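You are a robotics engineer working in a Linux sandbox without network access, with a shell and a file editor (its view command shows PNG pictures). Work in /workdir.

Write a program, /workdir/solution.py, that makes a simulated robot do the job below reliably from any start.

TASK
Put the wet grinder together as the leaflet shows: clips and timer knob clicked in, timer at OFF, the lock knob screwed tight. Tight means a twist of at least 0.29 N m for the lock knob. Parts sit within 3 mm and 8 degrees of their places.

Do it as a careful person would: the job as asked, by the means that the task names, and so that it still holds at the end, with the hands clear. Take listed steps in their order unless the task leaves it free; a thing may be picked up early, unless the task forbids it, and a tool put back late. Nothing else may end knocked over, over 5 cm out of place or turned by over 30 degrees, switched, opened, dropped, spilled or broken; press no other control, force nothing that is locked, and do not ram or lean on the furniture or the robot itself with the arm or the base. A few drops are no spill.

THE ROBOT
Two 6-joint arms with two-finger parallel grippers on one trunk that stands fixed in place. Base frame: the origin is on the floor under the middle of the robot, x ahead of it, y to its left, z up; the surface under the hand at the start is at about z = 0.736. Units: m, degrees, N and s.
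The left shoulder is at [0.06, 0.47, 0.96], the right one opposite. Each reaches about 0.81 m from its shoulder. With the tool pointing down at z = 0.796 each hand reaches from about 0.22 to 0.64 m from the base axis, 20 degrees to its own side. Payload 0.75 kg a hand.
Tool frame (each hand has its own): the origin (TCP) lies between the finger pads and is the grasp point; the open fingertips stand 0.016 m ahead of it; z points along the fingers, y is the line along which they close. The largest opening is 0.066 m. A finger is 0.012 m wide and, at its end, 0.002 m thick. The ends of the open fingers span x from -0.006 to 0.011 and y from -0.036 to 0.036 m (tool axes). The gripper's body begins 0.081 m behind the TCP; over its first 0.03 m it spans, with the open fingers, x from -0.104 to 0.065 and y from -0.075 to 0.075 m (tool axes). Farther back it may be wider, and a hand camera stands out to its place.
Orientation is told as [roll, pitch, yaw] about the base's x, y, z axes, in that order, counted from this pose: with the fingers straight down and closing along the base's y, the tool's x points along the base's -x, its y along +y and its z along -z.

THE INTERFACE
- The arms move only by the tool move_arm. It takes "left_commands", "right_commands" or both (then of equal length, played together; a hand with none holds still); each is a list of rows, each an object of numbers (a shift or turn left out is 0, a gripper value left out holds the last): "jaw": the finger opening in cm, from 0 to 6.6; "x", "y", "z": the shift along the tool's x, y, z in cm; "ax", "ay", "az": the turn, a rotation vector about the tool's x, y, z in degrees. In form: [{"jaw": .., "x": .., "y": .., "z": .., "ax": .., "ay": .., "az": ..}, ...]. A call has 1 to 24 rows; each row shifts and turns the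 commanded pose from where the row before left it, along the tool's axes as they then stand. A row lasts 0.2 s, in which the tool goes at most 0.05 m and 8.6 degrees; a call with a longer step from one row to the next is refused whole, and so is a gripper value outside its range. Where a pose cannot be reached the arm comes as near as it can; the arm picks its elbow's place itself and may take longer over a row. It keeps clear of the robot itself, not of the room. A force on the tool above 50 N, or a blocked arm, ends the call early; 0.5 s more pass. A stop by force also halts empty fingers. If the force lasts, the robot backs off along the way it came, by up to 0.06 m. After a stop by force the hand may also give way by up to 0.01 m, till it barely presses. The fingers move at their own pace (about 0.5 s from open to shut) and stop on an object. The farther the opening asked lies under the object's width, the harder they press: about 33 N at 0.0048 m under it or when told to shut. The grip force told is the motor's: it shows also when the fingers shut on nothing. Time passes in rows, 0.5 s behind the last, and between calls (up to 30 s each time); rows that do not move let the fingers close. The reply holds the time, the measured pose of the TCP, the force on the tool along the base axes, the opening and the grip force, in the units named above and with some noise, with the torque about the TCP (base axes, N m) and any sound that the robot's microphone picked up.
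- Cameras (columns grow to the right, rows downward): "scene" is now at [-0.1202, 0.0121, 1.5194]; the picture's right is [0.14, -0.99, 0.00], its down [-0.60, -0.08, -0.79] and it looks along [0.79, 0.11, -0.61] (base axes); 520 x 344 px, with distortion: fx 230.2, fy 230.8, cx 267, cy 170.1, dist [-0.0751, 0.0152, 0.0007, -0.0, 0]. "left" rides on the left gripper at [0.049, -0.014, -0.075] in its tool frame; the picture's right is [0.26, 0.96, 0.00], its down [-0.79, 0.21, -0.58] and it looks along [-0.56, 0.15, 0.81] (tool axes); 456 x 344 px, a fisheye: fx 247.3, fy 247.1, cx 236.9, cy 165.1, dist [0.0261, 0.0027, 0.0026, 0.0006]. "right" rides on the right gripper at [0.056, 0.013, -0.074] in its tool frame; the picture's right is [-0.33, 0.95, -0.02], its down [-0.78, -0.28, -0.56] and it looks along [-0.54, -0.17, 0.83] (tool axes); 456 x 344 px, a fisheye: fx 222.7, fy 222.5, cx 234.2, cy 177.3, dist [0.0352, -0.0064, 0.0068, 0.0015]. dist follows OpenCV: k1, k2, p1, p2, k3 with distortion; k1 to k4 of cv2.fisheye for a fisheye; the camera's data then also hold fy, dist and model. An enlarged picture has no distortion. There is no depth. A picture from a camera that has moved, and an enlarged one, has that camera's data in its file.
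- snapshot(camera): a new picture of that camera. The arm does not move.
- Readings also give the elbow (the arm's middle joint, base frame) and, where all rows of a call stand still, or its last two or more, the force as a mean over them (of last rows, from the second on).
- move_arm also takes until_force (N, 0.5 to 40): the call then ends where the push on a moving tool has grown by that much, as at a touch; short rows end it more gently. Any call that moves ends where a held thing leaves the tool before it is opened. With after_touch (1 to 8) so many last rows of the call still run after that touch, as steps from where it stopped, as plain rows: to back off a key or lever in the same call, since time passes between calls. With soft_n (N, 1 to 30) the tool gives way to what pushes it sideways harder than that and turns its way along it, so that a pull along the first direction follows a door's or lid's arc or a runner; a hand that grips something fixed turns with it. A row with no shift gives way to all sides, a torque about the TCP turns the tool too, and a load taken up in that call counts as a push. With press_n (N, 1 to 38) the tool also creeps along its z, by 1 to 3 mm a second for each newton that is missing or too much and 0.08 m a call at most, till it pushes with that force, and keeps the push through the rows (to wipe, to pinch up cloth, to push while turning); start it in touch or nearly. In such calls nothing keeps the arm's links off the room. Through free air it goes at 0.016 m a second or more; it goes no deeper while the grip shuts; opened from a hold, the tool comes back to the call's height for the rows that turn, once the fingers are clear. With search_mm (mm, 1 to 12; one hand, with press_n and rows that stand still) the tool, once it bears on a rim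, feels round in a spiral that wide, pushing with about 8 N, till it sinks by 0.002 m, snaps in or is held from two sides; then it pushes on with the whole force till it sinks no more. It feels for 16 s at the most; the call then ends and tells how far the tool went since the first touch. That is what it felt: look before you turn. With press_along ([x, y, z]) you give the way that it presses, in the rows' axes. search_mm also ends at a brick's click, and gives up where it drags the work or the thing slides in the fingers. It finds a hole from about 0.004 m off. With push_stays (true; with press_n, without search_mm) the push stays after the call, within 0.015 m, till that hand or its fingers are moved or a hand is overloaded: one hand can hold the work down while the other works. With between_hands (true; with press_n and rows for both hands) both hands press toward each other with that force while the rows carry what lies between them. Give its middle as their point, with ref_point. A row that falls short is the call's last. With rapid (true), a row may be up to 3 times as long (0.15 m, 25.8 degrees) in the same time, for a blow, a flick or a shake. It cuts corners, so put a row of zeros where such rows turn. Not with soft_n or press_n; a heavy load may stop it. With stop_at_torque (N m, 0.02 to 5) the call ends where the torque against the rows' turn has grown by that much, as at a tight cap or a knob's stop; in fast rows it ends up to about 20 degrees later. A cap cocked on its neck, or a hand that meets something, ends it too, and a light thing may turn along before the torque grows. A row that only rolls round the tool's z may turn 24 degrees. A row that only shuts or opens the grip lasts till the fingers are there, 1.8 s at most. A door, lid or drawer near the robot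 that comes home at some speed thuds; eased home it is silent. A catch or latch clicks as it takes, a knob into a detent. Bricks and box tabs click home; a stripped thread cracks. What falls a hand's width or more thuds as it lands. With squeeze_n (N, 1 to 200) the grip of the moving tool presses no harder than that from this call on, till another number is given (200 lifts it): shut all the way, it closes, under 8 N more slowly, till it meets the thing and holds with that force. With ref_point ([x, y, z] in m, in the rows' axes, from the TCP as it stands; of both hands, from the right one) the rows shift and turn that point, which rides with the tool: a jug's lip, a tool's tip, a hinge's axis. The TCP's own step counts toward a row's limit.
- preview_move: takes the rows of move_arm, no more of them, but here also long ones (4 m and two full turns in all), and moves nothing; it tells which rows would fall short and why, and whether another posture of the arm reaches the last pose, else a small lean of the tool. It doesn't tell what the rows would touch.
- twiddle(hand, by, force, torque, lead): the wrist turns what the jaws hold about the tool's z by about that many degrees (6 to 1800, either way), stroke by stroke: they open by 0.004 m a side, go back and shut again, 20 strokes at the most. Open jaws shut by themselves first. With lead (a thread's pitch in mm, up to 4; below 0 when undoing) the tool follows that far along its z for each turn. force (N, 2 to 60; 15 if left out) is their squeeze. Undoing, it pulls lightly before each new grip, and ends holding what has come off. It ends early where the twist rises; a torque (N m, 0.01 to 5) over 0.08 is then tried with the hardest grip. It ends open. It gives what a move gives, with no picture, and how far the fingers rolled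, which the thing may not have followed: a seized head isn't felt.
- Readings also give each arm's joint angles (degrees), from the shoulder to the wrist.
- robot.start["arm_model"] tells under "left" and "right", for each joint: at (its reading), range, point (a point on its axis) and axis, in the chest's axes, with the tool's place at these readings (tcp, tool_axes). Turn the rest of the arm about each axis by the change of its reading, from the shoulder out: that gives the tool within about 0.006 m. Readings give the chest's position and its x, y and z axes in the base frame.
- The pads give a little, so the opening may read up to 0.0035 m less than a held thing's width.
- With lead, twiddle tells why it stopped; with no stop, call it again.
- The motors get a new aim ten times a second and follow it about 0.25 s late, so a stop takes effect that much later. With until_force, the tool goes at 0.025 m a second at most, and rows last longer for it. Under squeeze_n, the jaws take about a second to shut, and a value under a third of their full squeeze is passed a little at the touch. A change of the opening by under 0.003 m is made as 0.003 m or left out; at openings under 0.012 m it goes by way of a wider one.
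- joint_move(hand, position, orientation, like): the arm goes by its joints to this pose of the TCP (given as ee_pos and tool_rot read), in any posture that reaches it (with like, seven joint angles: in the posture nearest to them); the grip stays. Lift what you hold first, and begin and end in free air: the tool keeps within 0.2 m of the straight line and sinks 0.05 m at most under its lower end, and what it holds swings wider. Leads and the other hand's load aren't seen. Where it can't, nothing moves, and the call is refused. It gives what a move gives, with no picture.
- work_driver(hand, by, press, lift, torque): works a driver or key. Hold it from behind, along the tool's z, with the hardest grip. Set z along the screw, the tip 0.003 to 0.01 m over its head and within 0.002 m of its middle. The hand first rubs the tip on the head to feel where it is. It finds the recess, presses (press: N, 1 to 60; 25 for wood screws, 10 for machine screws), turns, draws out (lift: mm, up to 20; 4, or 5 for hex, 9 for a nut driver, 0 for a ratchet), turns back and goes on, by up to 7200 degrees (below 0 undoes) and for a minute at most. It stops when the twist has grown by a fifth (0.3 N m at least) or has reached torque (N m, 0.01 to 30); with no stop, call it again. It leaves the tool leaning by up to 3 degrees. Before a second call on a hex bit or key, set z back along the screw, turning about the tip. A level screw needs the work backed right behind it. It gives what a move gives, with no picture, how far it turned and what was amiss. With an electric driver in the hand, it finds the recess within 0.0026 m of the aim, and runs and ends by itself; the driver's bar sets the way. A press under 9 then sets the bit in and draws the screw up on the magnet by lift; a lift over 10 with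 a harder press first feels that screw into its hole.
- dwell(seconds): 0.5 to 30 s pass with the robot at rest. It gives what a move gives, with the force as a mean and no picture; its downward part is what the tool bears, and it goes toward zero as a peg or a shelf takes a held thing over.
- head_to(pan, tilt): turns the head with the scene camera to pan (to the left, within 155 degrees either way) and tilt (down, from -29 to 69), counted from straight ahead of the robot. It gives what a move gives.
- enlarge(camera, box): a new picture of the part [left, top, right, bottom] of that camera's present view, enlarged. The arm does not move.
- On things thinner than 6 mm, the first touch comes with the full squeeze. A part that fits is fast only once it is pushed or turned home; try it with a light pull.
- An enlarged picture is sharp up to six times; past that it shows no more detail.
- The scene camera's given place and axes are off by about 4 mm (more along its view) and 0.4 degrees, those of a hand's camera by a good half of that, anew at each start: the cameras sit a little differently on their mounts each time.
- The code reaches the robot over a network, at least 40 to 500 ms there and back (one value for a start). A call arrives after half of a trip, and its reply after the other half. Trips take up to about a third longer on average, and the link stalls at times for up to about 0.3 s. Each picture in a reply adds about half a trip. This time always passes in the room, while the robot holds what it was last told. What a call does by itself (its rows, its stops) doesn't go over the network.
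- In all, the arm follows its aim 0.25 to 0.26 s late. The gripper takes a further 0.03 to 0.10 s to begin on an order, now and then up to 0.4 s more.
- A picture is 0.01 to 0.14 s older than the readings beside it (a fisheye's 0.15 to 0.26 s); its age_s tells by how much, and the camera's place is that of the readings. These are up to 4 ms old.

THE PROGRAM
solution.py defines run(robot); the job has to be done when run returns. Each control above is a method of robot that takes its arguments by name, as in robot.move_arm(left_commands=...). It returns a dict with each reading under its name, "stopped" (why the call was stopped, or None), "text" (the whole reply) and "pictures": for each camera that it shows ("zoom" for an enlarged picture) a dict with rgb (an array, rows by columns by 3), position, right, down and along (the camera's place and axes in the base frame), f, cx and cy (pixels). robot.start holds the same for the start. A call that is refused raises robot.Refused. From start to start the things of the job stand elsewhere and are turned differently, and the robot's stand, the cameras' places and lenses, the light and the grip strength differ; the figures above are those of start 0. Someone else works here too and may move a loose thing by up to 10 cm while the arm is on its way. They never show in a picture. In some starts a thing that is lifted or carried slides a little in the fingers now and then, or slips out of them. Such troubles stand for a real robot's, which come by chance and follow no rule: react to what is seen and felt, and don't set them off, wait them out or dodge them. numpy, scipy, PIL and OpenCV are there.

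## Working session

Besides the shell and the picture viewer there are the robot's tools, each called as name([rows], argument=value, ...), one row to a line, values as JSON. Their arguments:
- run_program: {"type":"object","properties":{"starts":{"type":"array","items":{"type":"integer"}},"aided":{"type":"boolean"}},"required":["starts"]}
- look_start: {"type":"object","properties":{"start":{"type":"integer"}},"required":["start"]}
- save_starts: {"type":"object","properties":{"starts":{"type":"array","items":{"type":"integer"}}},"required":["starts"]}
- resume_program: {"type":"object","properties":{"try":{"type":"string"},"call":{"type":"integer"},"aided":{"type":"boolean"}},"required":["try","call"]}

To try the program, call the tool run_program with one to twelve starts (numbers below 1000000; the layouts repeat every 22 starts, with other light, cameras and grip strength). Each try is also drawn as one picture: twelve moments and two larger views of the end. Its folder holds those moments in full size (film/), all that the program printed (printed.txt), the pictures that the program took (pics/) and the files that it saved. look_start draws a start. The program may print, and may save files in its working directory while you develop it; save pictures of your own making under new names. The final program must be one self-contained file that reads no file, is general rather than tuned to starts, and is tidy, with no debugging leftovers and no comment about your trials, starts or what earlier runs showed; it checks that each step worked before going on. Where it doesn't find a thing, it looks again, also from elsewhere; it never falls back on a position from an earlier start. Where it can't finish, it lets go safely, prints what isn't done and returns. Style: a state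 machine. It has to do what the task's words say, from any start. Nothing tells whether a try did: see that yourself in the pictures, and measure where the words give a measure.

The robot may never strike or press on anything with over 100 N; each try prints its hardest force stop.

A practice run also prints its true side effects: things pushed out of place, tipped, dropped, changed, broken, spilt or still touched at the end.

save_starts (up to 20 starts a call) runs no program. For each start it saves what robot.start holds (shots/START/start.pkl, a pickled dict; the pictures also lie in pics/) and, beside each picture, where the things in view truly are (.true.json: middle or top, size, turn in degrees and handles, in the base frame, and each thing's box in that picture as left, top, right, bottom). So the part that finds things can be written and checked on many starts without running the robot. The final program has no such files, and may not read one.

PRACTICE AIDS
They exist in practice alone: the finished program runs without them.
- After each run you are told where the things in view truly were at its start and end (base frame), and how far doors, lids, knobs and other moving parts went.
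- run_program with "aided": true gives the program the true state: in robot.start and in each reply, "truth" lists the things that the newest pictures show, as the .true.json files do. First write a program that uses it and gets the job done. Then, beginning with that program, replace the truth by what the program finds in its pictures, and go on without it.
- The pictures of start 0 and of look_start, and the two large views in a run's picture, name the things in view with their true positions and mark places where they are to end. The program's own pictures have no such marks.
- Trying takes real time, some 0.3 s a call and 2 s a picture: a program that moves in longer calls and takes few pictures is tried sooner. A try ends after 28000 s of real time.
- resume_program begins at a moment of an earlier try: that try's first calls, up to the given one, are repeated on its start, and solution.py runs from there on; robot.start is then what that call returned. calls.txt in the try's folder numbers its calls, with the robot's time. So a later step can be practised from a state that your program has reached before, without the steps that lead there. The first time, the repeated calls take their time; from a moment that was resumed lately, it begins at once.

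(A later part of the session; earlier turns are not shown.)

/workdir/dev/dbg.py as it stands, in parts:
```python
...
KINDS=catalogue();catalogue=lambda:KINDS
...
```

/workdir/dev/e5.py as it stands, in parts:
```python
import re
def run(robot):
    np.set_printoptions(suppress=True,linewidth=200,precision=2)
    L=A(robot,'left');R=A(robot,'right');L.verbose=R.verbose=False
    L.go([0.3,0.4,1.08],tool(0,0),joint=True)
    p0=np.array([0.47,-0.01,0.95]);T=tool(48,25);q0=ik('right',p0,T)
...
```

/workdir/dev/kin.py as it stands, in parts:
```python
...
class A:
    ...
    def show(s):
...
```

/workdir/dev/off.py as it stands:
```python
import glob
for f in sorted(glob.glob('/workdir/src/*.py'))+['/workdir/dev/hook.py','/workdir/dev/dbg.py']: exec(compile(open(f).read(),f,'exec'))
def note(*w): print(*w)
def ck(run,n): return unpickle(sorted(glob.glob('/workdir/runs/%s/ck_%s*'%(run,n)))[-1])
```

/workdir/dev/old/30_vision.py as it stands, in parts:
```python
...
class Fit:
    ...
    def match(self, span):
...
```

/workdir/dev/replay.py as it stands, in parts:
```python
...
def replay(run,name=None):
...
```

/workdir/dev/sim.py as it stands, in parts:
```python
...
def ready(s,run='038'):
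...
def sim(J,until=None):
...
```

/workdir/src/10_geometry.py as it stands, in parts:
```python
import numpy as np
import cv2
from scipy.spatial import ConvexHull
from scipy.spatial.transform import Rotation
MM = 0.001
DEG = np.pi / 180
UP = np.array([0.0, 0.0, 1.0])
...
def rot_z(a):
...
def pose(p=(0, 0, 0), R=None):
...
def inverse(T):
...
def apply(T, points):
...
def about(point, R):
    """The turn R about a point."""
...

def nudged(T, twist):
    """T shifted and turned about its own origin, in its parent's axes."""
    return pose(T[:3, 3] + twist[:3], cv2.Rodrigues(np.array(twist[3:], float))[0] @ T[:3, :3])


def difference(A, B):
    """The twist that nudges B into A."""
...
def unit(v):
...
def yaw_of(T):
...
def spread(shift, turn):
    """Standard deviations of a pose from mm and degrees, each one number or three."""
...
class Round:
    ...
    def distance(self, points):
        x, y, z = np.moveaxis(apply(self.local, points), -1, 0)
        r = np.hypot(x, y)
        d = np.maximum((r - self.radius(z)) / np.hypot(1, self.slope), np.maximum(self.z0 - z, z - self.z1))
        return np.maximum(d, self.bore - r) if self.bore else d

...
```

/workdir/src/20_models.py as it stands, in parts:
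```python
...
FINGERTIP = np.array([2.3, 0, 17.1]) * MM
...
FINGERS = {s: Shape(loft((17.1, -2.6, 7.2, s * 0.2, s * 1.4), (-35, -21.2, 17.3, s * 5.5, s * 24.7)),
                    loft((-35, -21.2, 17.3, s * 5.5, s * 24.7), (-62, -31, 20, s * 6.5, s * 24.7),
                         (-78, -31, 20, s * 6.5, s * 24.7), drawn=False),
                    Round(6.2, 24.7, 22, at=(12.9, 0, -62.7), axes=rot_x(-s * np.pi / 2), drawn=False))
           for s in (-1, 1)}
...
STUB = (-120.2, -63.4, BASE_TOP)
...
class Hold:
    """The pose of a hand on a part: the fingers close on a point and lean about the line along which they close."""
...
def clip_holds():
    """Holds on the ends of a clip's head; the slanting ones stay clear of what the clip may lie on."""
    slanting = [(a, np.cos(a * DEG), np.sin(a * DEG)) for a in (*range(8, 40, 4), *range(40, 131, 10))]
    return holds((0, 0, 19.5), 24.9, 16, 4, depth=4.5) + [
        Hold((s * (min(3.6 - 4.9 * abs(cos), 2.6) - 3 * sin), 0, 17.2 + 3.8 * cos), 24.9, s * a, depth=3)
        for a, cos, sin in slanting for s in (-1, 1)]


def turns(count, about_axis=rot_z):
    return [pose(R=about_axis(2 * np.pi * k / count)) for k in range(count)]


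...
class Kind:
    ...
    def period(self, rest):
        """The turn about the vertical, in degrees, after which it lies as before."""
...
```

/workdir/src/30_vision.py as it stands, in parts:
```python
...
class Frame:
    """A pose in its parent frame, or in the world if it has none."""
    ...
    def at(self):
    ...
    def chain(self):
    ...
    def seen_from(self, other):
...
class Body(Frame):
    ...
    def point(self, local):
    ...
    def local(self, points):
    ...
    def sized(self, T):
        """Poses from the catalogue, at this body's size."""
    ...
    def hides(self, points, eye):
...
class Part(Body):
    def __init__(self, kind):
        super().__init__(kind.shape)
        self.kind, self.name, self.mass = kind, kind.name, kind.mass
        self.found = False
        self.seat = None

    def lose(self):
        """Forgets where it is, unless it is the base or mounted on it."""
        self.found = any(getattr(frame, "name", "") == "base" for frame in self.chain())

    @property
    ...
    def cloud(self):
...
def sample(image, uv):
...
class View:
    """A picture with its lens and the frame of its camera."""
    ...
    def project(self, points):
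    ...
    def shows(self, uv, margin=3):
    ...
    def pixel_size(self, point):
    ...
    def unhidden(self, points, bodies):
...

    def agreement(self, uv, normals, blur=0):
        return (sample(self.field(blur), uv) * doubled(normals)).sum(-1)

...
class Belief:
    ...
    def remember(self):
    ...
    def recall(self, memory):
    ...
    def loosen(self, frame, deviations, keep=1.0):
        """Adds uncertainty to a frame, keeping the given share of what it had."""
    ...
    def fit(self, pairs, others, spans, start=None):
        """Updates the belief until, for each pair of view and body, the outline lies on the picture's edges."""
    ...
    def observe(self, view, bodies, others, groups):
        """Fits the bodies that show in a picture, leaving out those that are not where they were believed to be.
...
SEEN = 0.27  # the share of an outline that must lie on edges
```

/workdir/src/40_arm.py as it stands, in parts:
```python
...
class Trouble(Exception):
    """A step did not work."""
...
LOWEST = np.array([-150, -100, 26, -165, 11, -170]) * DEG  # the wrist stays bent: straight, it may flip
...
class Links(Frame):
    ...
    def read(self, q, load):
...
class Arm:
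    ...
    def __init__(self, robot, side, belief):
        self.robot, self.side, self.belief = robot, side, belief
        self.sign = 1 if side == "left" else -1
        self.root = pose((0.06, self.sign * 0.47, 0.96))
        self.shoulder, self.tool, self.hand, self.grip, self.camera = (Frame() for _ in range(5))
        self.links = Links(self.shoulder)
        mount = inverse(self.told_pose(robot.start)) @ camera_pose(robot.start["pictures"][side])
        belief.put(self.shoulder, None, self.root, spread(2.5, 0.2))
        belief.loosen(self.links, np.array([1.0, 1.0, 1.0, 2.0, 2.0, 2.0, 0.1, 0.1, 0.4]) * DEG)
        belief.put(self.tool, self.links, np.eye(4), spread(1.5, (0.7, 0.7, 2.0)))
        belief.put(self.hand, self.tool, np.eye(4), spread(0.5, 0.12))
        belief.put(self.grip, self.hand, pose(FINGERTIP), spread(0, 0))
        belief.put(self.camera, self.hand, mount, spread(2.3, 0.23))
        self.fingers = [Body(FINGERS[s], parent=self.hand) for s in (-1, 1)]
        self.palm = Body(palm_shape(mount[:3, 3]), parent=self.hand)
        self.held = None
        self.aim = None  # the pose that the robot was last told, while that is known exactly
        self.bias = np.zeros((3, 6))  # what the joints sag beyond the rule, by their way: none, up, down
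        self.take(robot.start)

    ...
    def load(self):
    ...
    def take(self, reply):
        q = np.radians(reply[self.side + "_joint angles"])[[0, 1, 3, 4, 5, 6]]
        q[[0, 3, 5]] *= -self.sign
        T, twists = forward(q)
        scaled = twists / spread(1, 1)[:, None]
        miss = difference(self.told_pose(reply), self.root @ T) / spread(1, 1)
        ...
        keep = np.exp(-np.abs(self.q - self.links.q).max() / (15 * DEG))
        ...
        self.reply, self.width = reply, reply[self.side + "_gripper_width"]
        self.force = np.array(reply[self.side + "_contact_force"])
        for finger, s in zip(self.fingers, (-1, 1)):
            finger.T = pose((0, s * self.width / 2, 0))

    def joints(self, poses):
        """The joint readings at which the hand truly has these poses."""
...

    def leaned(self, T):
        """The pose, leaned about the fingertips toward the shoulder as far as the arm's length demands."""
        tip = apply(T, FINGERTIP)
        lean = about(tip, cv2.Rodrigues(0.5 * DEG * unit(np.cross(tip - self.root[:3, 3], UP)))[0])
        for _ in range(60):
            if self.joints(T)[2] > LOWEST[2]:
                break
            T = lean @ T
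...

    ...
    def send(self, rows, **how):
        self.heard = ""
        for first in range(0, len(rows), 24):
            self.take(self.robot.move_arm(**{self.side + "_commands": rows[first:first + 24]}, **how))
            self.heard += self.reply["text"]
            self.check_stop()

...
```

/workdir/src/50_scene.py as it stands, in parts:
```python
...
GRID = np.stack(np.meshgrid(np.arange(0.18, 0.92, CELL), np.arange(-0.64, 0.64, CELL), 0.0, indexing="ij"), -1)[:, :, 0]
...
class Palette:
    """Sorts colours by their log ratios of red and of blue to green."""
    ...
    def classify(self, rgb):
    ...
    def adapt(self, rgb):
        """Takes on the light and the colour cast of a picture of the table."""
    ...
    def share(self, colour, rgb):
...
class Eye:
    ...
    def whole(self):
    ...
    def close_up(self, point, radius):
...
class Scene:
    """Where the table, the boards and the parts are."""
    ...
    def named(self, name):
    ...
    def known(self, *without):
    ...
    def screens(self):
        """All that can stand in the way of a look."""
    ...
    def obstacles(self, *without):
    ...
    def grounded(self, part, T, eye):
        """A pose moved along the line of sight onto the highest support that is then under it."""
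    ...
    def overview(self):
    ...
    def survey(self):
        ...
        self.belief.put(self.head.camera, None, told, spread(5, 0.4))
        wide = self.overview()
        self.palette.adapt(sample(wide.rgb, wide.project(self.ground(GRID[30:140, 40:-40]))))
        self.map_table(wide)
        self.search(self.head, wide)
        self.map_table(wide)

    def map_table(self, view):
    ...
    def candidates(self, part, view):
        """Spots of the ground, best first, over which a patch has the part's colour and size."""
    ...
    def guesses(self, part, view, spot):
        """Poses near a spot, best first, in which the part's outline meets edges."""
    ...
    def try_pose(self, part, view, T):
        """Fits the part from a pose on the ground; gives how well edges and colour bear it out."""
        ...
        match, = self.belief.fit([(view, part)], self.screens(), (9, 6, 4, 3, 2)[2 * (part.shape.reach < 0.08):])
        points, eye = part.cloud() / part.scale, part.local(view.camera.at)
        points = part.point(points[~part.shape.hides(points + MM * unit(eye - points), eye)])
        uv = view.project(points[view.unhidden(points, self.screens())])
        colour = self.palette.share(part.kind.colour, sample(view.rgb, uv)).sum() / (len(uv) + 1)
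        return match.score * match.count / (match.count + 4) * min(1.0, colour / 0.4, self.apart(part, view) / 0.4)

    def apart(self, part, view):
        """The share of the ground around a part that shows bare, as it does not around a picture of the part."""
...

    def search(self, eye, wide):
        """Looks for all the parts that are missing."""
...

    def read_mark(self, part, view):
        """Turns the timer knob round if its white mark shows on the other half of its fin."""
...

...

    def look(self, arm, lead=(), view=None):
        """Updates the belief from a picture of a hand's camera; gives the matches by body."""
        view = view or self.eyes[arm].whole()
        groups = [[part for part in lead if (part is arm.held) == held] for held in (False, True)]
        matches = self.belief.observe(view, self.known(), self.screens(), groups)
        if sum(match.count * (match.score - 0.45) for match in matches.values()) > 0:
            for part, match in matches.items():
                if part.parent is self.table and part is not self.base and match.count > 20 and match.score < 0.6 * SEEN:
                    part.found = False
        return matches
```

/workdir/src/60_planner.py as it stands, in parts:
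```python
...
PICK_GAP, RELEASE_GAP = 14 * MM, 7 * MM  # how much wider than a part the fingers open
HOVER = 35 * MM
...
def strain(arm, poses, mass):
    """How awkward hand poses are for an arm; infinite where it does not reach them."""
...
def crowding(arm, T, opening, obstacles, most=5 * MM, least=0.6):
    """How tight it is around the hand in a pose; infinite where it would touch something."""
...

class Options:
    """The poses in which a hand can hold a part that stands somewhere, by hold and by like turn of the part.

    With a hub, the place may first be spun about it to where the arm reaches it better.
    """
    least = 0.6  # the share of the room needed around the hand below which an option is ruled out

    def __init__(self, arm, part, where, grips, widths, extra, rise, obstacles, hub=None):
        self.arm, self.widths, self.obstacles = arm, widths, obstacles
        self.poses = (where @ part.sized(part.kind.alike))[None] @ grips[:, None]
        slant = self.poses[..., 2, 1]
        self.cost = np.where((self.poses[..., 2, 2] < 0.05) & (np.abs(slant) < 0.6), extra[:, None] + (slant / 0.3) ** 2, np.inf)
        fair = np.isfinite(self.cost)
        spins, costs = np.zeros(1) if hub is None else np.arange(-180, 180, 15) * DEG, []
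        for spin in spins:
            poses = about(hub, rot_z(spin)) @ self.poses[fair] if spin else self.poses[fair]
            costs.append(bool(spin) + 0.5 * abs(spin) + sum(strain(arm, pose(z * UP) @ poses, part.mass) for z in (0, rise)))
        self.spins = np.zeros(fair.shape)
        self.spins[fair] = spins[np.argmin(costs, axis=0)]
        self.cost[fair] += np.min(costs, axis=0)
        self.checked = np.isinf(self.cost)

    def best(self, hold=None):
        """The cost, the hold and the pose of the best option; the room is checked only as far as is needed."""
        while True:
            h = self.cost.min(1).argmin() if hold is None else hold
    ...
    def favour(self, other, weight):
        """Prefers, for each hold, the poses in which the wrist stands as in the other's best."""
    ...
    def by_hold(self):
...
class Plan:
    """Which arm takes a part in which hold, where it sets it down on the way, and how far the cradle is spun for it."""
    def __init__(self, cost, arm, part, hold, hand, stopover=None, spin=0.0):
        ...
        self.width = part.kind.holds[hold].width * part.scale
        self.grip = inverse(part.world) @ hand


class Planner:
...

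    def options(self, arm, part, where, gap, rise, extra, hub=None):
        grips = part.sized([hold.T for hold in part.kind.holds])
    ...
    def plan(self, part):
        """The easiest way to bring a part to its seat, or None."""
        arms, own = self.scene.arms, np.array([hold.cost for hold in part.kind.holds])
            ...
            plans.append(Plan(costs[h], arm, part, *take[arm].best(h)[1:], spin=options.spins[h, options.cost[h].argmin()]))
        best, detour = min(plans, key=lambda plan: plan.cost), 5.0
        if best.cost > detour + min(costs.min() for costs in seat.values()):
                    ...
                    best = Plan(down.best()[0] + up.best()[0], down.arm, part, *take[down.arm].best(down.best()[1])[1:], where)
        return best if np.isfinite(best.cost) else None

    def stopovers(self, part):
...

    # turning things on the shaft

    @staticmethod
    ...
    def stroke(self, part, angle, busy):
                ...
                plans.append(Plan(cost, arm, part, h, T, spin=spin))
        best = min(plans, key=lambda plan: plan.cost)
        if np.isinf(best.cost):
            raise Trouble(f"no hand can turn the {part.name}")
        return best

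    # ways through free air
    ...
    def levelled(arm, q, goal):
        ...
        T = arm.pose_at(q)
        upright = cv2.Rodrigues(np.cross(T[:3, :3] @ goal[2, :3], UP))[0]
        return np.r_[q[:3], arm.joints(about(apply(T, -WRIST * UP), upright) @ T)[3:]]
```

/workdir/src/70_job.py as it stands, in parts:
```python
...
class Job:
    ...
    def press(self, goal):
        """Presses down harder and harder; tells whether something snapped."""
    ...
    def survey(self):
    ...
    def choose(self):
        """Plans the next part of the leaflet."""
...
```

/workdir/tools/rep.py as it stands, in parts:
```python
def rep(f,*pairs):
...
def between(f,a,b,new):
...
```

```bash
cd /workdir && cat > /tmp/t.py <<'E'
__name__='x'
exec(open('dev/sim.py').read())
for s in (1,7):
    J=ready(s);S=J.scene;print(s,S.base.at,yaw_of(S.base.T)/DEG,S.base.point(np.array(STUB)*MM))
    while len(J.todo)>1:
        p=J.todo.pop(0);p.seat=Frame(p.sized(p.kind.seats)[0],S.named(p.kind.on)[0]);p.parent,p.T=p.seat.parent,p.seat.T
    part=J.part;P=J.planner
    try: J.choose();print(J.plan.cost,J.plan.arm.side)
    except Trouble as e: print(e)
    print(part.at,part.seat.at,yaw_of(part.T)/DEG)
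    for arm in J.arms:
        own=np.zeros(len(part.kind.holds))
        o=P.options(arm,part,part.seat.world,RELEASE_GAP,part.entry+7*MM,own);r=np.isfinite(o.cost.min(1));b=o.by_hold()
        print(arm.side,' '.join('%d/%d:%.1f'%(h//25,h%25*5-60,b[h]) for h in np.flatnonzero(r)))
E
python /tmp/t.py; python tools/mont.py /tmp/m.png 2 1.0 runs/038_start7/v049.jpg $(ls runs/038_start1/v*.jpg | tail -1)
```

```text
1 [ 0.421 -0.014  0.737] -169.78618052654085 [0.529 0.07  0.82 ]
no hold brings the timer knob to its place
[ 0.506 -0.379  0.747] [0.529 0.07  0.823] -148.04013545246852
left 0/-60:inf 0/-55:inf 0/-50:inf 0/-45:inf 0/-40:inf 0/-35:inf 0/-30:inf 0/-25:inf 0/-20:inf 0/-15:inf 1/15:inf 1/20:inf 1/25:inf 1/30:inf 1/35:inf 1/40:inf 1/45:inf 1/50:inf 1/55:inf 1/60:inf 2/15:inf 2/20:inf 2/25:2.1 2/30:0.1 2/35:0.1 2/40:0.2 2/45:0.3 2/50:0.4 2/55:0.6 2/60:0.8 3/-60:0.6 3/-55:0.5 3/-50:0.4 3/-45:0.3 3/-40:0.3 3/-35:0.3 3/-30:0.4 3/-25:3.0 3/-20:inf 3/-15:inf 3/-10:inf
right 0/-60:inf 0/-55:inf 0/-50:inf 1/55:inf 1/60:inf
7 [0.442 0.002 0.735] -2.9149486900987904 [ 0.324 -0.052  0.813]
0.36035566844855577 right
[ 0.442 -0.348  0.744] [ 0.324 -0.052  0.815] 75.05545181166904
left 0/0:inf 0/5:inf 0/10:0.5 0/15:0.0 0/20:0.1 0/25:0.1 0/30:0.1 0/35:0.2 0/40:0.2 0/45:0.3 0/50:0.4 0/55:0.5 0/60:0.6 1/-60:inf 1/-55:inf 1/-50:inf 1/-45:inf 1/-40:inf 1/-35:0.2 1/-30:0.2 1/-25:0.2 1/-20:0.2 1/-15:0.2 1/-10:0.4 1/-5:inf 1/0:inf 1/5:inf 2/-60:inf 2/-55:inf 2/-50:inf 2/-45:inf 2/-40:inf 2/-35:inf 2/-30:inf 2/-25:inf 2/-20:inf 2/-15:inf 2/-10:inf 2/-5:inf 2/0:inf 3/0:inf 3/5:inf 3/10:inf 3/15:inf 3/20:inf 3/25:inf 3/30:inf 3/35:inf 3/40:inf 3/45:inf 3/50:inf 3/55:inf 3/60:inf
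right 0/-50:inf 0/-45:inf 0/-40:inf 0/-35:inf 0/-30:inf 0/-25:inf 0/-20:inf 0/-15:inf 0/-10:inf 0/-5:inf 0/0:inf 0/5:inf 0/10:0.4 0/15:0.1 0/20:0.1 0/25:0.1 0/30:0.2 0/35:0.3 0/40:0.4 0/45:0.5 0/50:0.6 0/55:0.7 0/60:0.8 1/-60:inf 1/-55:inf 1/-50:inf 1/-45:inf 1/-40:inf 1/-35:0.2 1/-30:0.2 1/-25:0.2 1/-20:0.2 1/-15:0.2 1/-10:1.3 1/-5:inf 1/0:inf 1/5:inf 1/10:inf 1/15:inf 1/20:inf 1/25:inf 1/30:inf 1/35:inf 1/40:inf 1/45:inf 1/50:inf 2/-30:inf 2/-25:inf 2/-20:inf 2/-15:inf 2/-10:inf 2/-5:inf 2/0:inf 2/5:inf 2/10:inf 2/15:inf 2/20:inf 2/25:inf 2/30:0.6 2/35:0.3 2/40:0.5 2/45:0.8 2/50:1.1 2/55:1.4 2/60:1.7 3/-60:1.0 3/-55:0.9 3/-50:0.7 3/-45:0.6 3/-40:0.5 3/-35:0.3 3/-30:0.7 3/-25:inf 3/-20:inf 3/-15:inf 3/-10:inf 3/-5:inf 3/0:inf 3/5:inf 3/10:inf 3/15:inf 3/20:inf 3/25:inf 3/30:inf
```

```bash
cd /workdir && cat > /tmp/t.py <<'E'
exec(open('dev/replay.py').read())
tp=Scene.try_pose
class X(Exception): pass
def t(s,part,view,T):
    if part.name!='base': raise X
    r=tp(s,part,view,T);print('  ',part.at[:2],round(yaw_of(T)/DEG),round(yaw_of(part.T)/DEG),round(r,2),round(s.belief.scale,3),end='|')
    return r
Scene.try_pose=t
for k in range(12):
    J=replay('038_start%d'%k);print(k,end='')
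    try: J.survey()
    except (X,AssertionError): pass
    print()
E
python /tmp/t.py; grep look runs/038_start7/log.txt | cut -c1-150
```

```text
0   [0.611 0.029] 0 1 0.84 1.001|   [0.567 0.027] 180 -179 0.77 1.0|   [0.533 0.034] -90 -91 0.45 0.988|   [0.611 0.029] 0 1 0.84 1.001|
1   [ 0.523 -0.006] -168 -169 0.84 1.003|   [0.565 0.003] 12 11 0.66 1.002|   [ 0.532 -0.003] 102 101 0.52 1.023|   [ 0.523 -0.006] -168 -169 0.84 1.003|
2   [0.468 0.017] 102 103 0.58 1.005|   [0.5   0.019] 12 14 0.83 0.973|   [0.424 0.002] -168 -166 0.43 0.983|   [0.5   0.019] 12 14 0.83 0.973|
3   [0.512 0.06 ] -6 -5 0.84 0.982|   [0.47  0.064] 174 175 0.65 0.982|   [0.486 0.054] 90 89 0.46 1.026|   [0.512 0.06 ] -6 -5 0.84 0.982|
4   [0.509 0.033] 6 7 0.83 0.999|   [0.465 0.03 ] -174 -173 0.72 0.999|   [0.468 0.021] -84 -83 0.47 1.01|   [0.509 0.033] 6 7 0.83 0.999|
5   [ 0.795 -0.263] 180 177 0.26 0.981|   [ 0.785 -0.136] -90 -87 0.28 0.98|   [ 0.842 -0.191] 0 -1 0.3 1.009|   [0.473 0.077] 96 97 0.5 1.014|   [0.478 0.034] -84 -83 0.49 1.013|   [0.503 0.059] 6 8 0.84 0.975|   [0.503 0.059] 6 8 0.84 0.975|
6   [0.489 0.031] -6 -7 0.85 0.992|   [0.452 0.032] 174 173 0.64 1.003|   [0.449 0.027] -96 -97 0.61 1.011|   [0.489 0.031] -6 -7 0.85 0.992|
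7   [0.549 0.043] -6 -5 0.62 0.957|   [0.535 0.038] -96 -94 0.56 1.013|   [0.513 0.033] 174 176 0.54 0.954|   [0.549 0.043] -6 -5 0.62 0.957|
8   [0.517 0.107] -6 -8 0.86 1.01|   [0.474 0.111] 174 172 0.7 1.009|   [0.479 0.1  ] -96 -97 0.57 1.032|   [0.517 0.107] -6 -8 0.86 1.01|
9   [ 0.478 -0.028] -18 -15 0.85 1.023|   [ 0.436 -0.015] 162 165 0.69 1.023|   [ 0.459 -0.025] -96 -101 0.4 1.028|   [ 0.478 -0.028] -18 -15 0.85 1.023|
10   [ 0.55  -0.066] 0 0 0.82 1.014|   [ 0.506 -0.064] 180 180 0.65 1.014|   [ 0.477 -0.103] -90 -89 0.39 0.976|   [ 0.55  -0.066] 0 0 0.82 1.014|
11   [ 0.62  -0.008] 6 7 0.83 1.001|   [ 0.577 -0.011] -174 -174 0.62 1.001|   [ 0.538 -0.004] 96 96 0.42 0.969|   [ 0.62  -0.008] 6 7 0.83 1.001|
16 18s   look 3 base:0.26/86  base[-43.8, 4.8, -5.2]
18 21s   look 4 base:0.49/128 crad:0.31/58  base[-47.7, 6.6, 6.9]
20 24s   look 4 base:0.53/40 crad:0.41/21  base[-47.6, 13.5, 3.0]
22 27s   look 7 base:0.50/353 coup:0.37/17 crad:0.37/317 wipe:0.26/44 wash:0.00/0  base[-46.7, 9.3, 2.1] coup[-4.6, 12.4, 5.6]
26 35s   look 12 base:0.50/42 coup:0.79/60 crad:0.55/426  base[-48.2, 6.4, 0.4] coup[-7.4, 9.8, 4.3]
28 38s   look 12 base:0.03/46 coup:0.82/75 crad:0.42/410  base[-47.5, 4.4, -1.0] coup[-6.7, 6.9, 2.7]
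30 41s   look 11 base:0.61/119 coup:0.87/57 crad:0.33/348  base[-47.3, 4.1, -3.1] coup[-6.5, 6.3, 0.3]
32 45s   look 7 base:0.51/303 crad:0.50/394  base[-45.3, 5.0, -4.0]
36 56s   look 11 base:0.53/408 coup:0.72/45 crad:0.35/154 time:0.22/43  base[-43.1, 5.1, -4.5] coup[-4.2, 4.4, -2.3]
43 66s   look 6 base:0.60/474 crad:0.23/49  base[-41.3, 4.3, -4.4]
46 73s   look 3 base:0.61/477 crad:-0.21/24 wipe:0.03/26  base[-41.7, 4.3, -4.3]
49 77s   look 7 base:0.46/621 ston:0.37/65 clip:0.33/26  base[-42.7, 5.6, -4.3]
```

View /tmp/m.png

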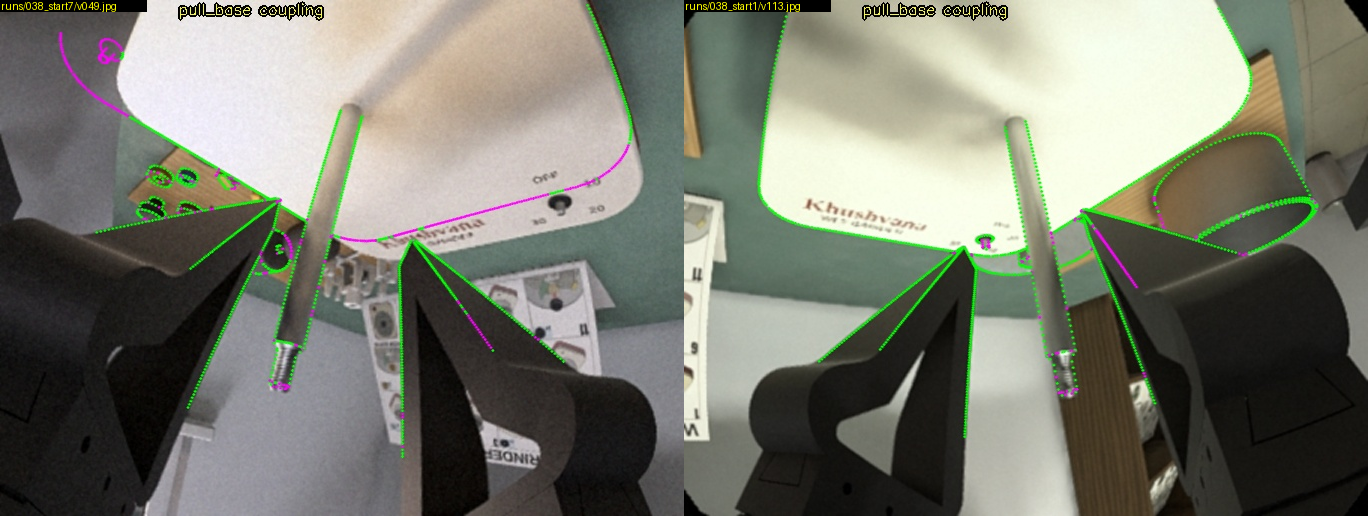

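```bash
cd /workdir && cat > /tmp/t.py <<'E'
__name__='x'
exec(open('dev/sim.py').read())
J=ready(10);S=J.scene
while J.part.name!='lock knob':
    p=J.todo.pop(0);p.seat=Frame(p.sized(p.kind.seats)[0],S.named(p.kind.on)[0]);p.parent,p.T=p.seat.parent,p.seat.T
J.choose();part=J.part;P=J.planner;arm=J.arms[1];own=np.zeros(len(part.kind.holds))
print(P.fouling[arm,part.kind].round(1))
for w in(part.seat.world,part.world):
    o=P.options(arm,part,w,RELEASE_GAP,part.entry+7*MM,own);print(o.cost.min(1).round(1),o.by_hold().round(1),sep='\n')
# colours of coloured parts in hand pictures
import collections
D=collections.defaultdict(list)
for f in sorted(glob.glob('runs/03[678]_*/w*.pkl')):
    w=pickle.load(open(f,'rb'))
    v=View.__new__(View);vars(v).update(w['lens']);v.camera=Frame(w['cam']);v.rgb=cv2.GaussianBlur(np.float32(w['raw']),(0,0),.8);v.size=np.array(v.rgb.shape[1::-1])
    B=[]
    for i,name,T,par,sc in w['bodies']:
        b=Part(next(k for k in KINDS if k.name==name));b.T=T;b.scale=w['scale'];b.sc=sc;b.par=par;B.append(b)
    F=[Body(FINGERS[s],w['hand']@pose((0,s*w['width']/2,0))) for s in(-1,1)]
    for b in B:
        if b.kind.colour in Palette.NAMES[3:] and b.sc and b.sc>.45 and np.linalg.norm(b.at-v.camera.at)<.2:
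            pts,eye=b.cloud()/b.scale,b.local(v.camera.at);pts=b.point(pts[~b.shape.hides(pts+MM*unit(eye-pts),eye)])
            rgb=sample(v.rgb,v.project(pts[v.unhidden(pts,[o for o in B+F if o is not b])]))
            h,sh=Palette().classify(rgb);D[b.name,b.par].append((round(float(Palette().share(b.kind.colour,rgb).mean()),2),f[5:8]+f[14:-4],np.median(h,0).round(2).tolist()))
for k,v in D.items(): print(k,len(v),np.median([x[0] for x in v]),[(a,b,[round(x,2) for x in c]) for a,b,c in sorted(v)[:4]])
E
python /tmp/t.py
```

```text
[3.  3.3 3.6 2.4 2.8 3.7 2.8 2.3 2.1 2.  1.9 2.7 3.4 2.  2.7 1.2 1.1 2.7 2.3]
[3.2 3.5 3.7 2.5 2.9 3.8 2.9 2.3 2.2 2.  1.9 2.7 3.4 2.  2.7 1.2 1.1 2.7 2.4]
[3.2 3.5 3.7 2.5 2.9 3.8 2.9 2.3 2.2 2.  1.9 2.7 3.4 2.  2.7 1.2 1.1 2.7 2.4]
[3.  3.3 3.6 2.4 2.8 3.7 2.8 2.3 2.1 2.  2.1 3.  3.8 2.6 3.4 2.  2.  3.7 3.3]
[3.  3.3 3.6 2.4 2.8 3.7 2.8 2.3 2.1 2.  2.1 3.  3.8 2.6 3.4 2.  2.  3.7 3.3]
('collar', '') 2 0.6950000000000001 [(0.63, '0369/w118', [-0.11, 0.3]), (0.76, '0369/w076', [-0.21, 0.35])]
('clip', '') 10 0.815 [(0.76, '0369/w159', [0.33, -0.86]), (0.76, '0369/w177', [0.34, -0.86]), (0.81, '0369/w118', [0.35, -1.03]), (0.81, '0369/w177', [0.34, -0.94])]
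('wiper', '') 6 0.61 [(0.53, '0369/w177', [-0.08, -0.59]), (0.56, '0379/w185', [-0.1, -0.6]), (0.6, '0379/w264', [-0.06, -0.48]), (0.62, '0379/w283', [-0.14, -0.45])]
('washer', '') 4 0.895 [(0.26, '0379/w202', [0.15, -0.35]), (0.84, '0379/w283', [0.29, -1.14]), (0.95, '0379/w358', [0.32, -1.12]), (0.99, '0369/w118', [0.35, -1.23])]
('timer knob', '') 6 0.905 [(0.55, '0379/w358', [0.41, -0.28]), (0.85, '0379/w373', [0.64, -0.32]), (0.9, '0379/w283', [0.6, -0.19]), (0.91, '0379/w202', [0.72, -0.28])]
('collar', 'grip') 2 0.925 [(0.92, '0369/w125', [-0.39, 0.43]), (0.93, '0369/w123', [-0.38, 0.43])]
('collar', 'base') 1 0.98 [(0.98, '0369/w133', [-0.31, 0.4])]
('clip', 'grip') 5 0.8 [(0.65, '0379/w211', [0.22, -0.89]), (0.79, '0379/w209', [0.23, -0.92]), (0.8, '0379/w207', [0.22, -0.94]), (0.89, '0379/w239', [0.27, -0.93])]
('clip', 'cradle') 17 0.8 [(0.0, '0379/w262', [0.13, -0.13]), (0.32, '0379/w247', [0.21, -0.3]), (0.66, '0379/w271', [0.22, -0.91]), (0.71, '0379/w273', [0.25, -1.06])]
('wiper', 'grip') 4 0.6699999999999999 [(0.57, '0379/w273', [-0.26, -0.39]), (0.65, '0379/w271', [-0.29, -0.4]), (0.69, '0379/w292', [-0.31, -0.43]), (0.73, '0379/w290', [-0.39, -0.48])]
('wiper', 'cradle') 19 0.46 [(0.32, '0379/w302', [-0.09, -0.26]), (0.32, '0379/w309', [-0.21, -0.28]), (0.37, '0379/w326', [-0.13, -0.31]), (0.38, '0379/w318', [-0.13, -0.32])]
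('washer', 'grip') 1 0.78 [(0.78, '0379/w364', [0.28, -1.12])]
('washer', 'base') 2 0.72 [(0.7, '0379/w371', [0.26, -0.99]), (0.74, '0379/w379', [0.28, -1.1])]
```

```bash
cd /workdir && cp -r src /tmp/src_037 && cat tools/rep.py && PYTHONPATH=tools python - <<'E'
from rep import rep,between
rep('src/10_geometry.py','''        return np.maximum(d, self.bore - r) if self.bore else d''','''        d = np.maximum(d, r - max(self.r0, self.r1))
        return np.maximum(d, self.bore - r) if self.bore else d''',
'''def nudged(T, twist):''','''def rotation(vector):
    return cv2.Rodrigues(np.array(vector, float))[0]


def nudged(T, twist):''','cv2.Rodrigues(np.array(twist[3:], float))[0] @ T[:3, :3])','rotation(twist[3:]) @ T[:3, :3])')

rep('src/20_models.py','for a in (*range(8, 40, 4), *range(40, 131, 10))]','for a in (*range(8, 33, 4), *range(50, 131, 10))]',
'24.9, s * a, depth=3)\n        for a, cos','24.9, s * a, depth=3,\n             cost=20 * (a > 32))\n        for a, cos',
'''def turns(count''','''CLIP_PRESSES = [Hold((np.clip(a, -3, 3), 0, 27.6), 0, a, depth=3, cost=(a / 4) ** 2) for a in range(-8, 9, 2)]
KNOB_PRESSES = [Hold((0, 0, 31), 0, a, across, depth=3) for a in range(-40, 41, 10) for across in range(0, 360, 30)]


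def turns(count''')

rep('src/30_vision.py','''        self.seat = None

    def lose(self):
        """Forgets where it is, unless it is the base or mounted on it."""
        self.found = any(getattr(frame, "name", "") == "base" for frame in self.chain())
''','''        self.done = kind.name == "base"
        self.seat = None

    def lose(self):
        self.found = self.done

    def off_seat(self):
        """The twist, in the axes of what holds the seat, that takes the seat to the part."""
        T = self.seen_from(self.seat.parent) @ self.sized(self.kind.alike)
        return difference(T[(T[:, :3, :3] * self.seat.T[:3, :3]).sum((1, 2)).argmax()], self.seat.T)
''','''    def agreement(self, uv''','''    def colours(self, part, others):
        """The picture's colours at the points of a part that show."""
        points, eye = part.cloud() / part.scale, part.local(self.camera.at)
        points = part.point(points[~part.shape.hides(points + MM * unit(eye - points), eye)])
        return sample(self.rgb, self.project(points[self.unhidden(points, [other for other in others if other is not part])]))

    def agreement(self, uv''')

rep('src/40_arm.py','''    def leaned(self, T):
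        """The pose, leaned about the fingertips toward the shoulder as far as the arm's length demands."""
        tip = apply(T, FINGERTIP)
        lean = about(tip, cv2.Rodrigues(0.5 * DEG * unit(np.cross(tip - self.root[:3, 3], UP)))[0])
        for _ in range(60):
            if self.joints(T)[2] > LOWEST[2]:
''','''    def leaning(self, point, angle):
        """The turn about a point that leans a hand toward the shoulder."""
        return about(point, rotation(angle * unit(np.cross(point - self.root[:3, 3], UP))))

    def leaned(self, T, elbow=LOWEST[2]):
        """The pose, leaned about the fingertips as far as the arm's length demands."""
        lean = self.leaning(apply(T, FINGERTIP), 0.5 * DEG)
        for _ in range(60):
            if self.joints(T)[2] > elbow:
''','''        self.heard = ""
''','','''            self.heard += self.reply["text"]
''','''            for sound in re.findall(r"\\b(snap|pop)\\b", self.reply["text"].partition("heard")[2]):
                self.snapped = sound == "snap"
''','''        self.held = None
        self.aim''','''        self.held = None
        self.snapped = False  # whether the last sound of a push fit was that of going home
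        self.aim''','''        self.force = np.array(reply[self.side + "_contact_force"])
''','''        self.force, self.torque = np.array(reply[self.side + "_contact_force"]), np.array(reply[self.side + "_moment"])
''')
rep('src/10_geometry.py','import numpy as np\nimport cv2\n','import re\n\nimport cv2\nimport numpy as np\n')

rep('src/50_scene.py','''        wide = self.overview()
        self.palette.adapt(sample(wide.rgb, wide.project(self.ground(GRID[30:140, 40:-40]))))
        self.map_table(wide)
''','''        wide = self.overview()
        self.palette.adapt(sample(wide.rgb, wide.project(self.ground(GRID[30:140, 40:-40]))))
        self.map_table(wide)
''','''        points, eye = part.cloud() / part.scale, part.local(view.camera.at)
        points = part.point(points[~part.shape.hides(points + MM * unit(eye - points), eye)])
        uv = view.project(points[view.unhidden(points, self.screens())])
        colour = self.palette.share(part.kind.colour, sample(view.rgb, uv)).sum() / (len(uv) + 1)
        return match.score * match.count / (match.count + 4) * min(1.0, colour / 0.4, self.apart(part, view) / 0.4)
''','''        fitting = min(self.tinted(part, view), self.apart(part, view)) / 0.4
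        return match.score * match.count / (match.count + 4) * min(1.0, fitting)

    def tinted(self, part, view):
        """The share of the part that shows in its colour."""
        shares = self.palette.share(part.kind.colour, view.colours(part, self.screens()))
        return shares.sum() / (len(shares) + 1)
''')
between('src/50_scene.py','    def search(self, eye, wide):','    def read_mark','''    def trial(self, part, view, T):
        """The score and the pose that a fit from a pose would give."""
        memory = self.belief.remember()
        result = self.try_pose(part, view, T), view, part.world
        self.belief.recall(memory)
        return result

    @staticmethod
    def rivals(part, T):
        """Turned poses that are easily mistaken for a given one."""
        angles = [a for a in (-12, 12, 90, 180, 270) if abs(a) < part.kind.period(np.eye(3))]
        pivots = [apply(T, part.shape.middle), T[:3, 3]][:1 + (np.linalg.norm(part.shape.middle[:2]) > MM)]
        return [about(pivot, rot_z(a * DEG)) @ T for pivot in pivots for a in angles]

    def search(self, eye, wide):
        """Looks for all the parts that are missing."""
        ground = self.ground(GRID[self.table_area][::3])
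        self.palette = Palette()
        self.palette.adapt(sample(wide.rgb, wide.project(ground[wide.shows(wide.project(ground))])))
        views = []
        for part in sorted((p for p in self.parts if not p.found), key=lambda p: -p.shape.reach):
            best, reach = (0, None, None), part.shape.reach
            for spot in self.candidates(part, wide):
                middle = spot + part.shape.half[2] * UP
                radius = max(1.15 * reach, reach + 0.02, 0.15 * np.linalg.norm(middle - eye.camera.at))
                view = next((v for v, r in views if r < 1.4 * radius
                             and v.shows(v.project(middle), 1.1 * reach / v.pixel_size(middle))), None)
                if view is None:
                    view = eye.close_up(middle, radius) if eye is self.head else wide
                    views.append((view, radius))
                part.parent, part.scale = None, self.belief.scale
                best = max([best] + [self.trial(part, view, T) for T in self.guesses(part, view, spot)], key=lambda t: t[0])
                if best[0] > 0.55:
                    break
            if best[0] > 0.3:
                score, view, T = max([best] + [self.trial(part, best[1], T) for T in self.rivals(part, best[2])], key=lambda t: t[0])
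                if score > 0.44:
                    self.try_pose(part, view, self.grounded(part, T, view.camera.at))
                    self.read_mark(part, view)
                    part.found = True

''')
s=open('src/50_scene.py').read()
s=s[:s.index('    def look(self, arm')]+'''    def look(self, arm, lead=(), view=None):
        """Updates the belief from a picture of a hand's camera; gives the parts that are not where they were expected."""
        view = view or self.eyes[arm].whole()
        groups = [[part for part in lead if (part is arm.held) == held] for held in (False, True)]
        return self.amiss(view, self.belief.observe(view, self.known(), self.screens(), groups))

    def amiss(self, view, matches):
        built = [match for part, match in matches.items() if part.done]
        amiss = [self.base] * int(sum(match.count * (match.score - SEEN) for match in built) < -5)
        return amiss + [part for part, match in matches.items() if not part.done
                        and (match.score < SEEN or part.name == "clip" and self.tinted(part, view) < 0.42)]

    def check_base(self):
        """Looks whether the base has moved, and finds it again if it has."""
        view = self.head.close_up(self.base.middle, 0.3)
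        built, memory, fits = [part for part in self.parts if part.done], self.belief.remember(), []
        for shift, turn in ((1, 0.5), (15, 4), (45, 10)):
            self.belief.loosen(self.base, spread((shift, shift, 0), (0, 0, turn)))
            matches = self.belief.observe(view, built, self.screens(), [])
            fits.append((sum(match.count * match.score for match in matches.values()) - shift, self.belief.remember()))
            self.belief.recall(memory)
        self.belief.recall(max(fits, key=lambda fit: fit[0])[1])
'''
open('src/50_scene.py','w').write(s)

between('src/60_planner.py','class Options:','    def best(self','''class Options:
    """The poses in which a hand can hold a part that stands somewhere, by hold and by like turn of the part.

    Each of the helps is a cost, a spin of the cradle and a motion that brings the hand where the arm reaches better.
    """
    least = 0.6  # the share of the room needed around the hand below which an option is ruled out

    def __init__(self, arm, part, where, grips, widths, extra, rise, obstacles, helps=()):
        self.arm, self.widths, self.obstacles = arm, widths, obstacles
        self.poses = (where @ part.sized(part.kind.alike))[None] @ grips[:, None]
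        slant = self.poses[..., 2, 1]
        self.cost = np.where((self.poses[..., 2, 2] < 0.05) & (np.abs(slant) < 0.6), extra[:, None] + (slant / 0.3) ** 2, np.inf)
        fair = np.isfinite(self.cost)
        helps = [(0, 0, np.eye(4)), *helps]
        costs = [cost + sum(strain(arm, pose(z * UP) @ motion @ self.poses[fair], part.mass) for z in (0, rise))
                 for cost, _, motion in helps]
        self.spins = np.zeros(fair.shape)
        self.spins[fair] = np.array([spin for _, spin, _ in helps])[np.argmin(costs, axis=0)]
        self.cost[fair] += np.min(costs, axis=0)
        self.checked = np.isinf(self.cost)

    def spin(self, hold):
        return self.spins[hold, self.cost[hold].argmin()]

''')
between('src/60_planner.py','    def options(self, arm','        best, detour =','''    def options(self, arm, part, where, gap, rise, extra, helps=()):
        grips = self.grips(part, part.kind.holds)
        widths = [hold.width * part.scale + gap for hold in part.kind.holds]
        if (arm, part.kind) not in self.fouling:
            self.fouling[arm, part.kind] = np.array([crowding(arm, part.world @ T, width - gap + PICK_GAP, [part], 2.5 * MM)
                                                     for T, width in zip(grips, widths)])
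        return Options(arm, part, where, grips, widths, extra + self.fouling[arm, part.kind], rise,
                       self.scene.obstacles(part), helps)

    @staticmethod
    def grips(part, holds):
        grips = part.sized([hold.T for hold in holds])
        grips[:, :3, 3] += (part.scale - 1) * grips[:, :3, :3] @ FINGERTIP
        return grips

    def spins(self, part):
        angles = np.arange(-180, 180, 15) * DEG if part.kind.on == "cradle" else []
        return [(1 + 0.5 * abs(angle), angle, about(self.scene.base.at, rot_z(angle))) for angle in angles]

    def plan(self, part):
        """The easiest way to bring a part to its seat, or None."""
        arms, own = self.scene.arms, np.array([hold.cost for hold in part.kind.holds])
        take = {arm: self.options(arm, part, part.world, PICK_GAP, HOVER, 0 * own, [(3, 0, arm.leaning(part.at, 12 * DEG))])
                for arm in arms}
        seat, plans = {}, []
        for arm in arms:
            options = self.options(arm, part, part.seat.world, RELEASE_GAP, part.entry + 7 * MM, own, self.spins(part))
            seat[arm] = options.by_hold()
            take[arm].favour(options, 0.3 * part.mass)
            costs = take[arm].by_hold() + seat[arm]
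            h = costs.argmin()
            plans.append(Plan(costs[h], arm, part, *take[arm].best(h)[1:], spin=options.spin(h)))
''')
rep('src/60_planner.py','''    # turning things on the shaft
''','''    def pressing(self, part, busy):
        """The plan for pressing on a part with the shut fingertips."""
        presses, plans = CLIP_PRESSES if part.name == "clip" else KNOB_PRESSES, []
        for arm in self.scene.arms:
            extra = np.array([press.cost for press in presses]) + 0.5 * (arm is not busy)
            helps = [(0.4 * cost, spin, motion) for cost, spin, motion in self.spins(part)]
            options = Options(arm, part, part.world, self.grips(part, presses), 0 * extra, extra, 10 * MM,
                              self.scene.obstacles(part), helps)
            cost, h, T = options.best()
            plans.append(Plan(cost, arm, part, 0, T, spin=options.spin(h)))
        return self.cheapest(plans, f"no hand can press the {part.name}")

    @staticmethod
    def cheapest(plans, complaint):
        best = min(plans, key=lambda plan: plan.cost)
        if np.isinf(best.cost):
            raise Trouble(complaint)
        return best

    # turning things on the shaft
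''','''        best = min(plans, key=lambda plan: plan.cost)
        if np.isinf(best.cost):
            raise Trouble(f"no hand can turn the {part.name}")
        return best
''','''        return self.cheapest(plans, f"no hand can turn the {part.name}")
''','upright = cv2.Rodrigues(np.cross(T[:3, :3] @ goal[2, :3], UP))[0]','upright = rotation(np.cross(T[:3, :3] @ goal[2, :3], UP))',
'''to its seat, or None."""''','''to its seat."""''','        return best if np.isfinite(best.cost) else None\n','        return best\n',
'''        self.grip = inverse(part.world) @ hand
''','''        self.seat, self.hand, self.grip = part.seat, hand, inverse(part.world) @ hand
''')
E
```

```text
def rep(f,*pairs):
    f='/workdir/'+f;s=open(f).read()
    for a,b in zip(pairs[::2],pairs[1::2]):
        assert s.count(a)==1,(f,s.count(a),a[:80])
        s=s.replace(a,b)
    open(f,'w').write(s)
def between(f,a,b,new):
    f='/workdir/'+f;s=open(f).read();assert s.count(a)==1,(f,s.count(a),a);i=s.index(a);j=s.index(b,i+len(a)) if b else len(s)
    open(f,'w').write(s[:i]+new+s[j:])
```

```bash
cd /workdir && python - <<'E'
import glob,json
n=0
for f in sorted(glob.glob('runs/*/pics/*_zoom.json'))[::-1]:
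    p=json.load(open(f))
    if p['position'][2]<1.4:
        k=int(f.split('/')[-1][:3]);g=[x for x in sorted(glob.glob(f.rsplit('/',1)[0]+'/*t.json')) if abs(int(x.split('/')[-1][:3])-k)<=2]
        q=json.load(open(g[0])) if g else {}
        print(f[5:],[p[k] for k in('along','f','cx','cy')],q.get('along'));n+=1
        if n>3:break
E
grep -h SOUND runs/03*/log.txt | head -3
```

```text
035_start9/pics/356_zoom.json [[0.3478, -0.5706, -0.7439], 805.8, 123.0, 342.2] None
035_start9/pics/349_zoom.json [[0.2909, 0.2166, -0.9319], 962.0, 148.4, 389.4] None
035_start9/pics/339_zoom.json [[0.3491, -0.5682, -0.7451], 831.6, 167.1, 339.0] None
035_start9/pics/328_zoom.json [[0.2933, 0.2162, -0.9313], 958.8, 143.3, 383.8] None
245 374s SOUND ['heard: snap']
250 377s SOUND ['heard: pop']
217 346s SOUND ['heard: snap']
```

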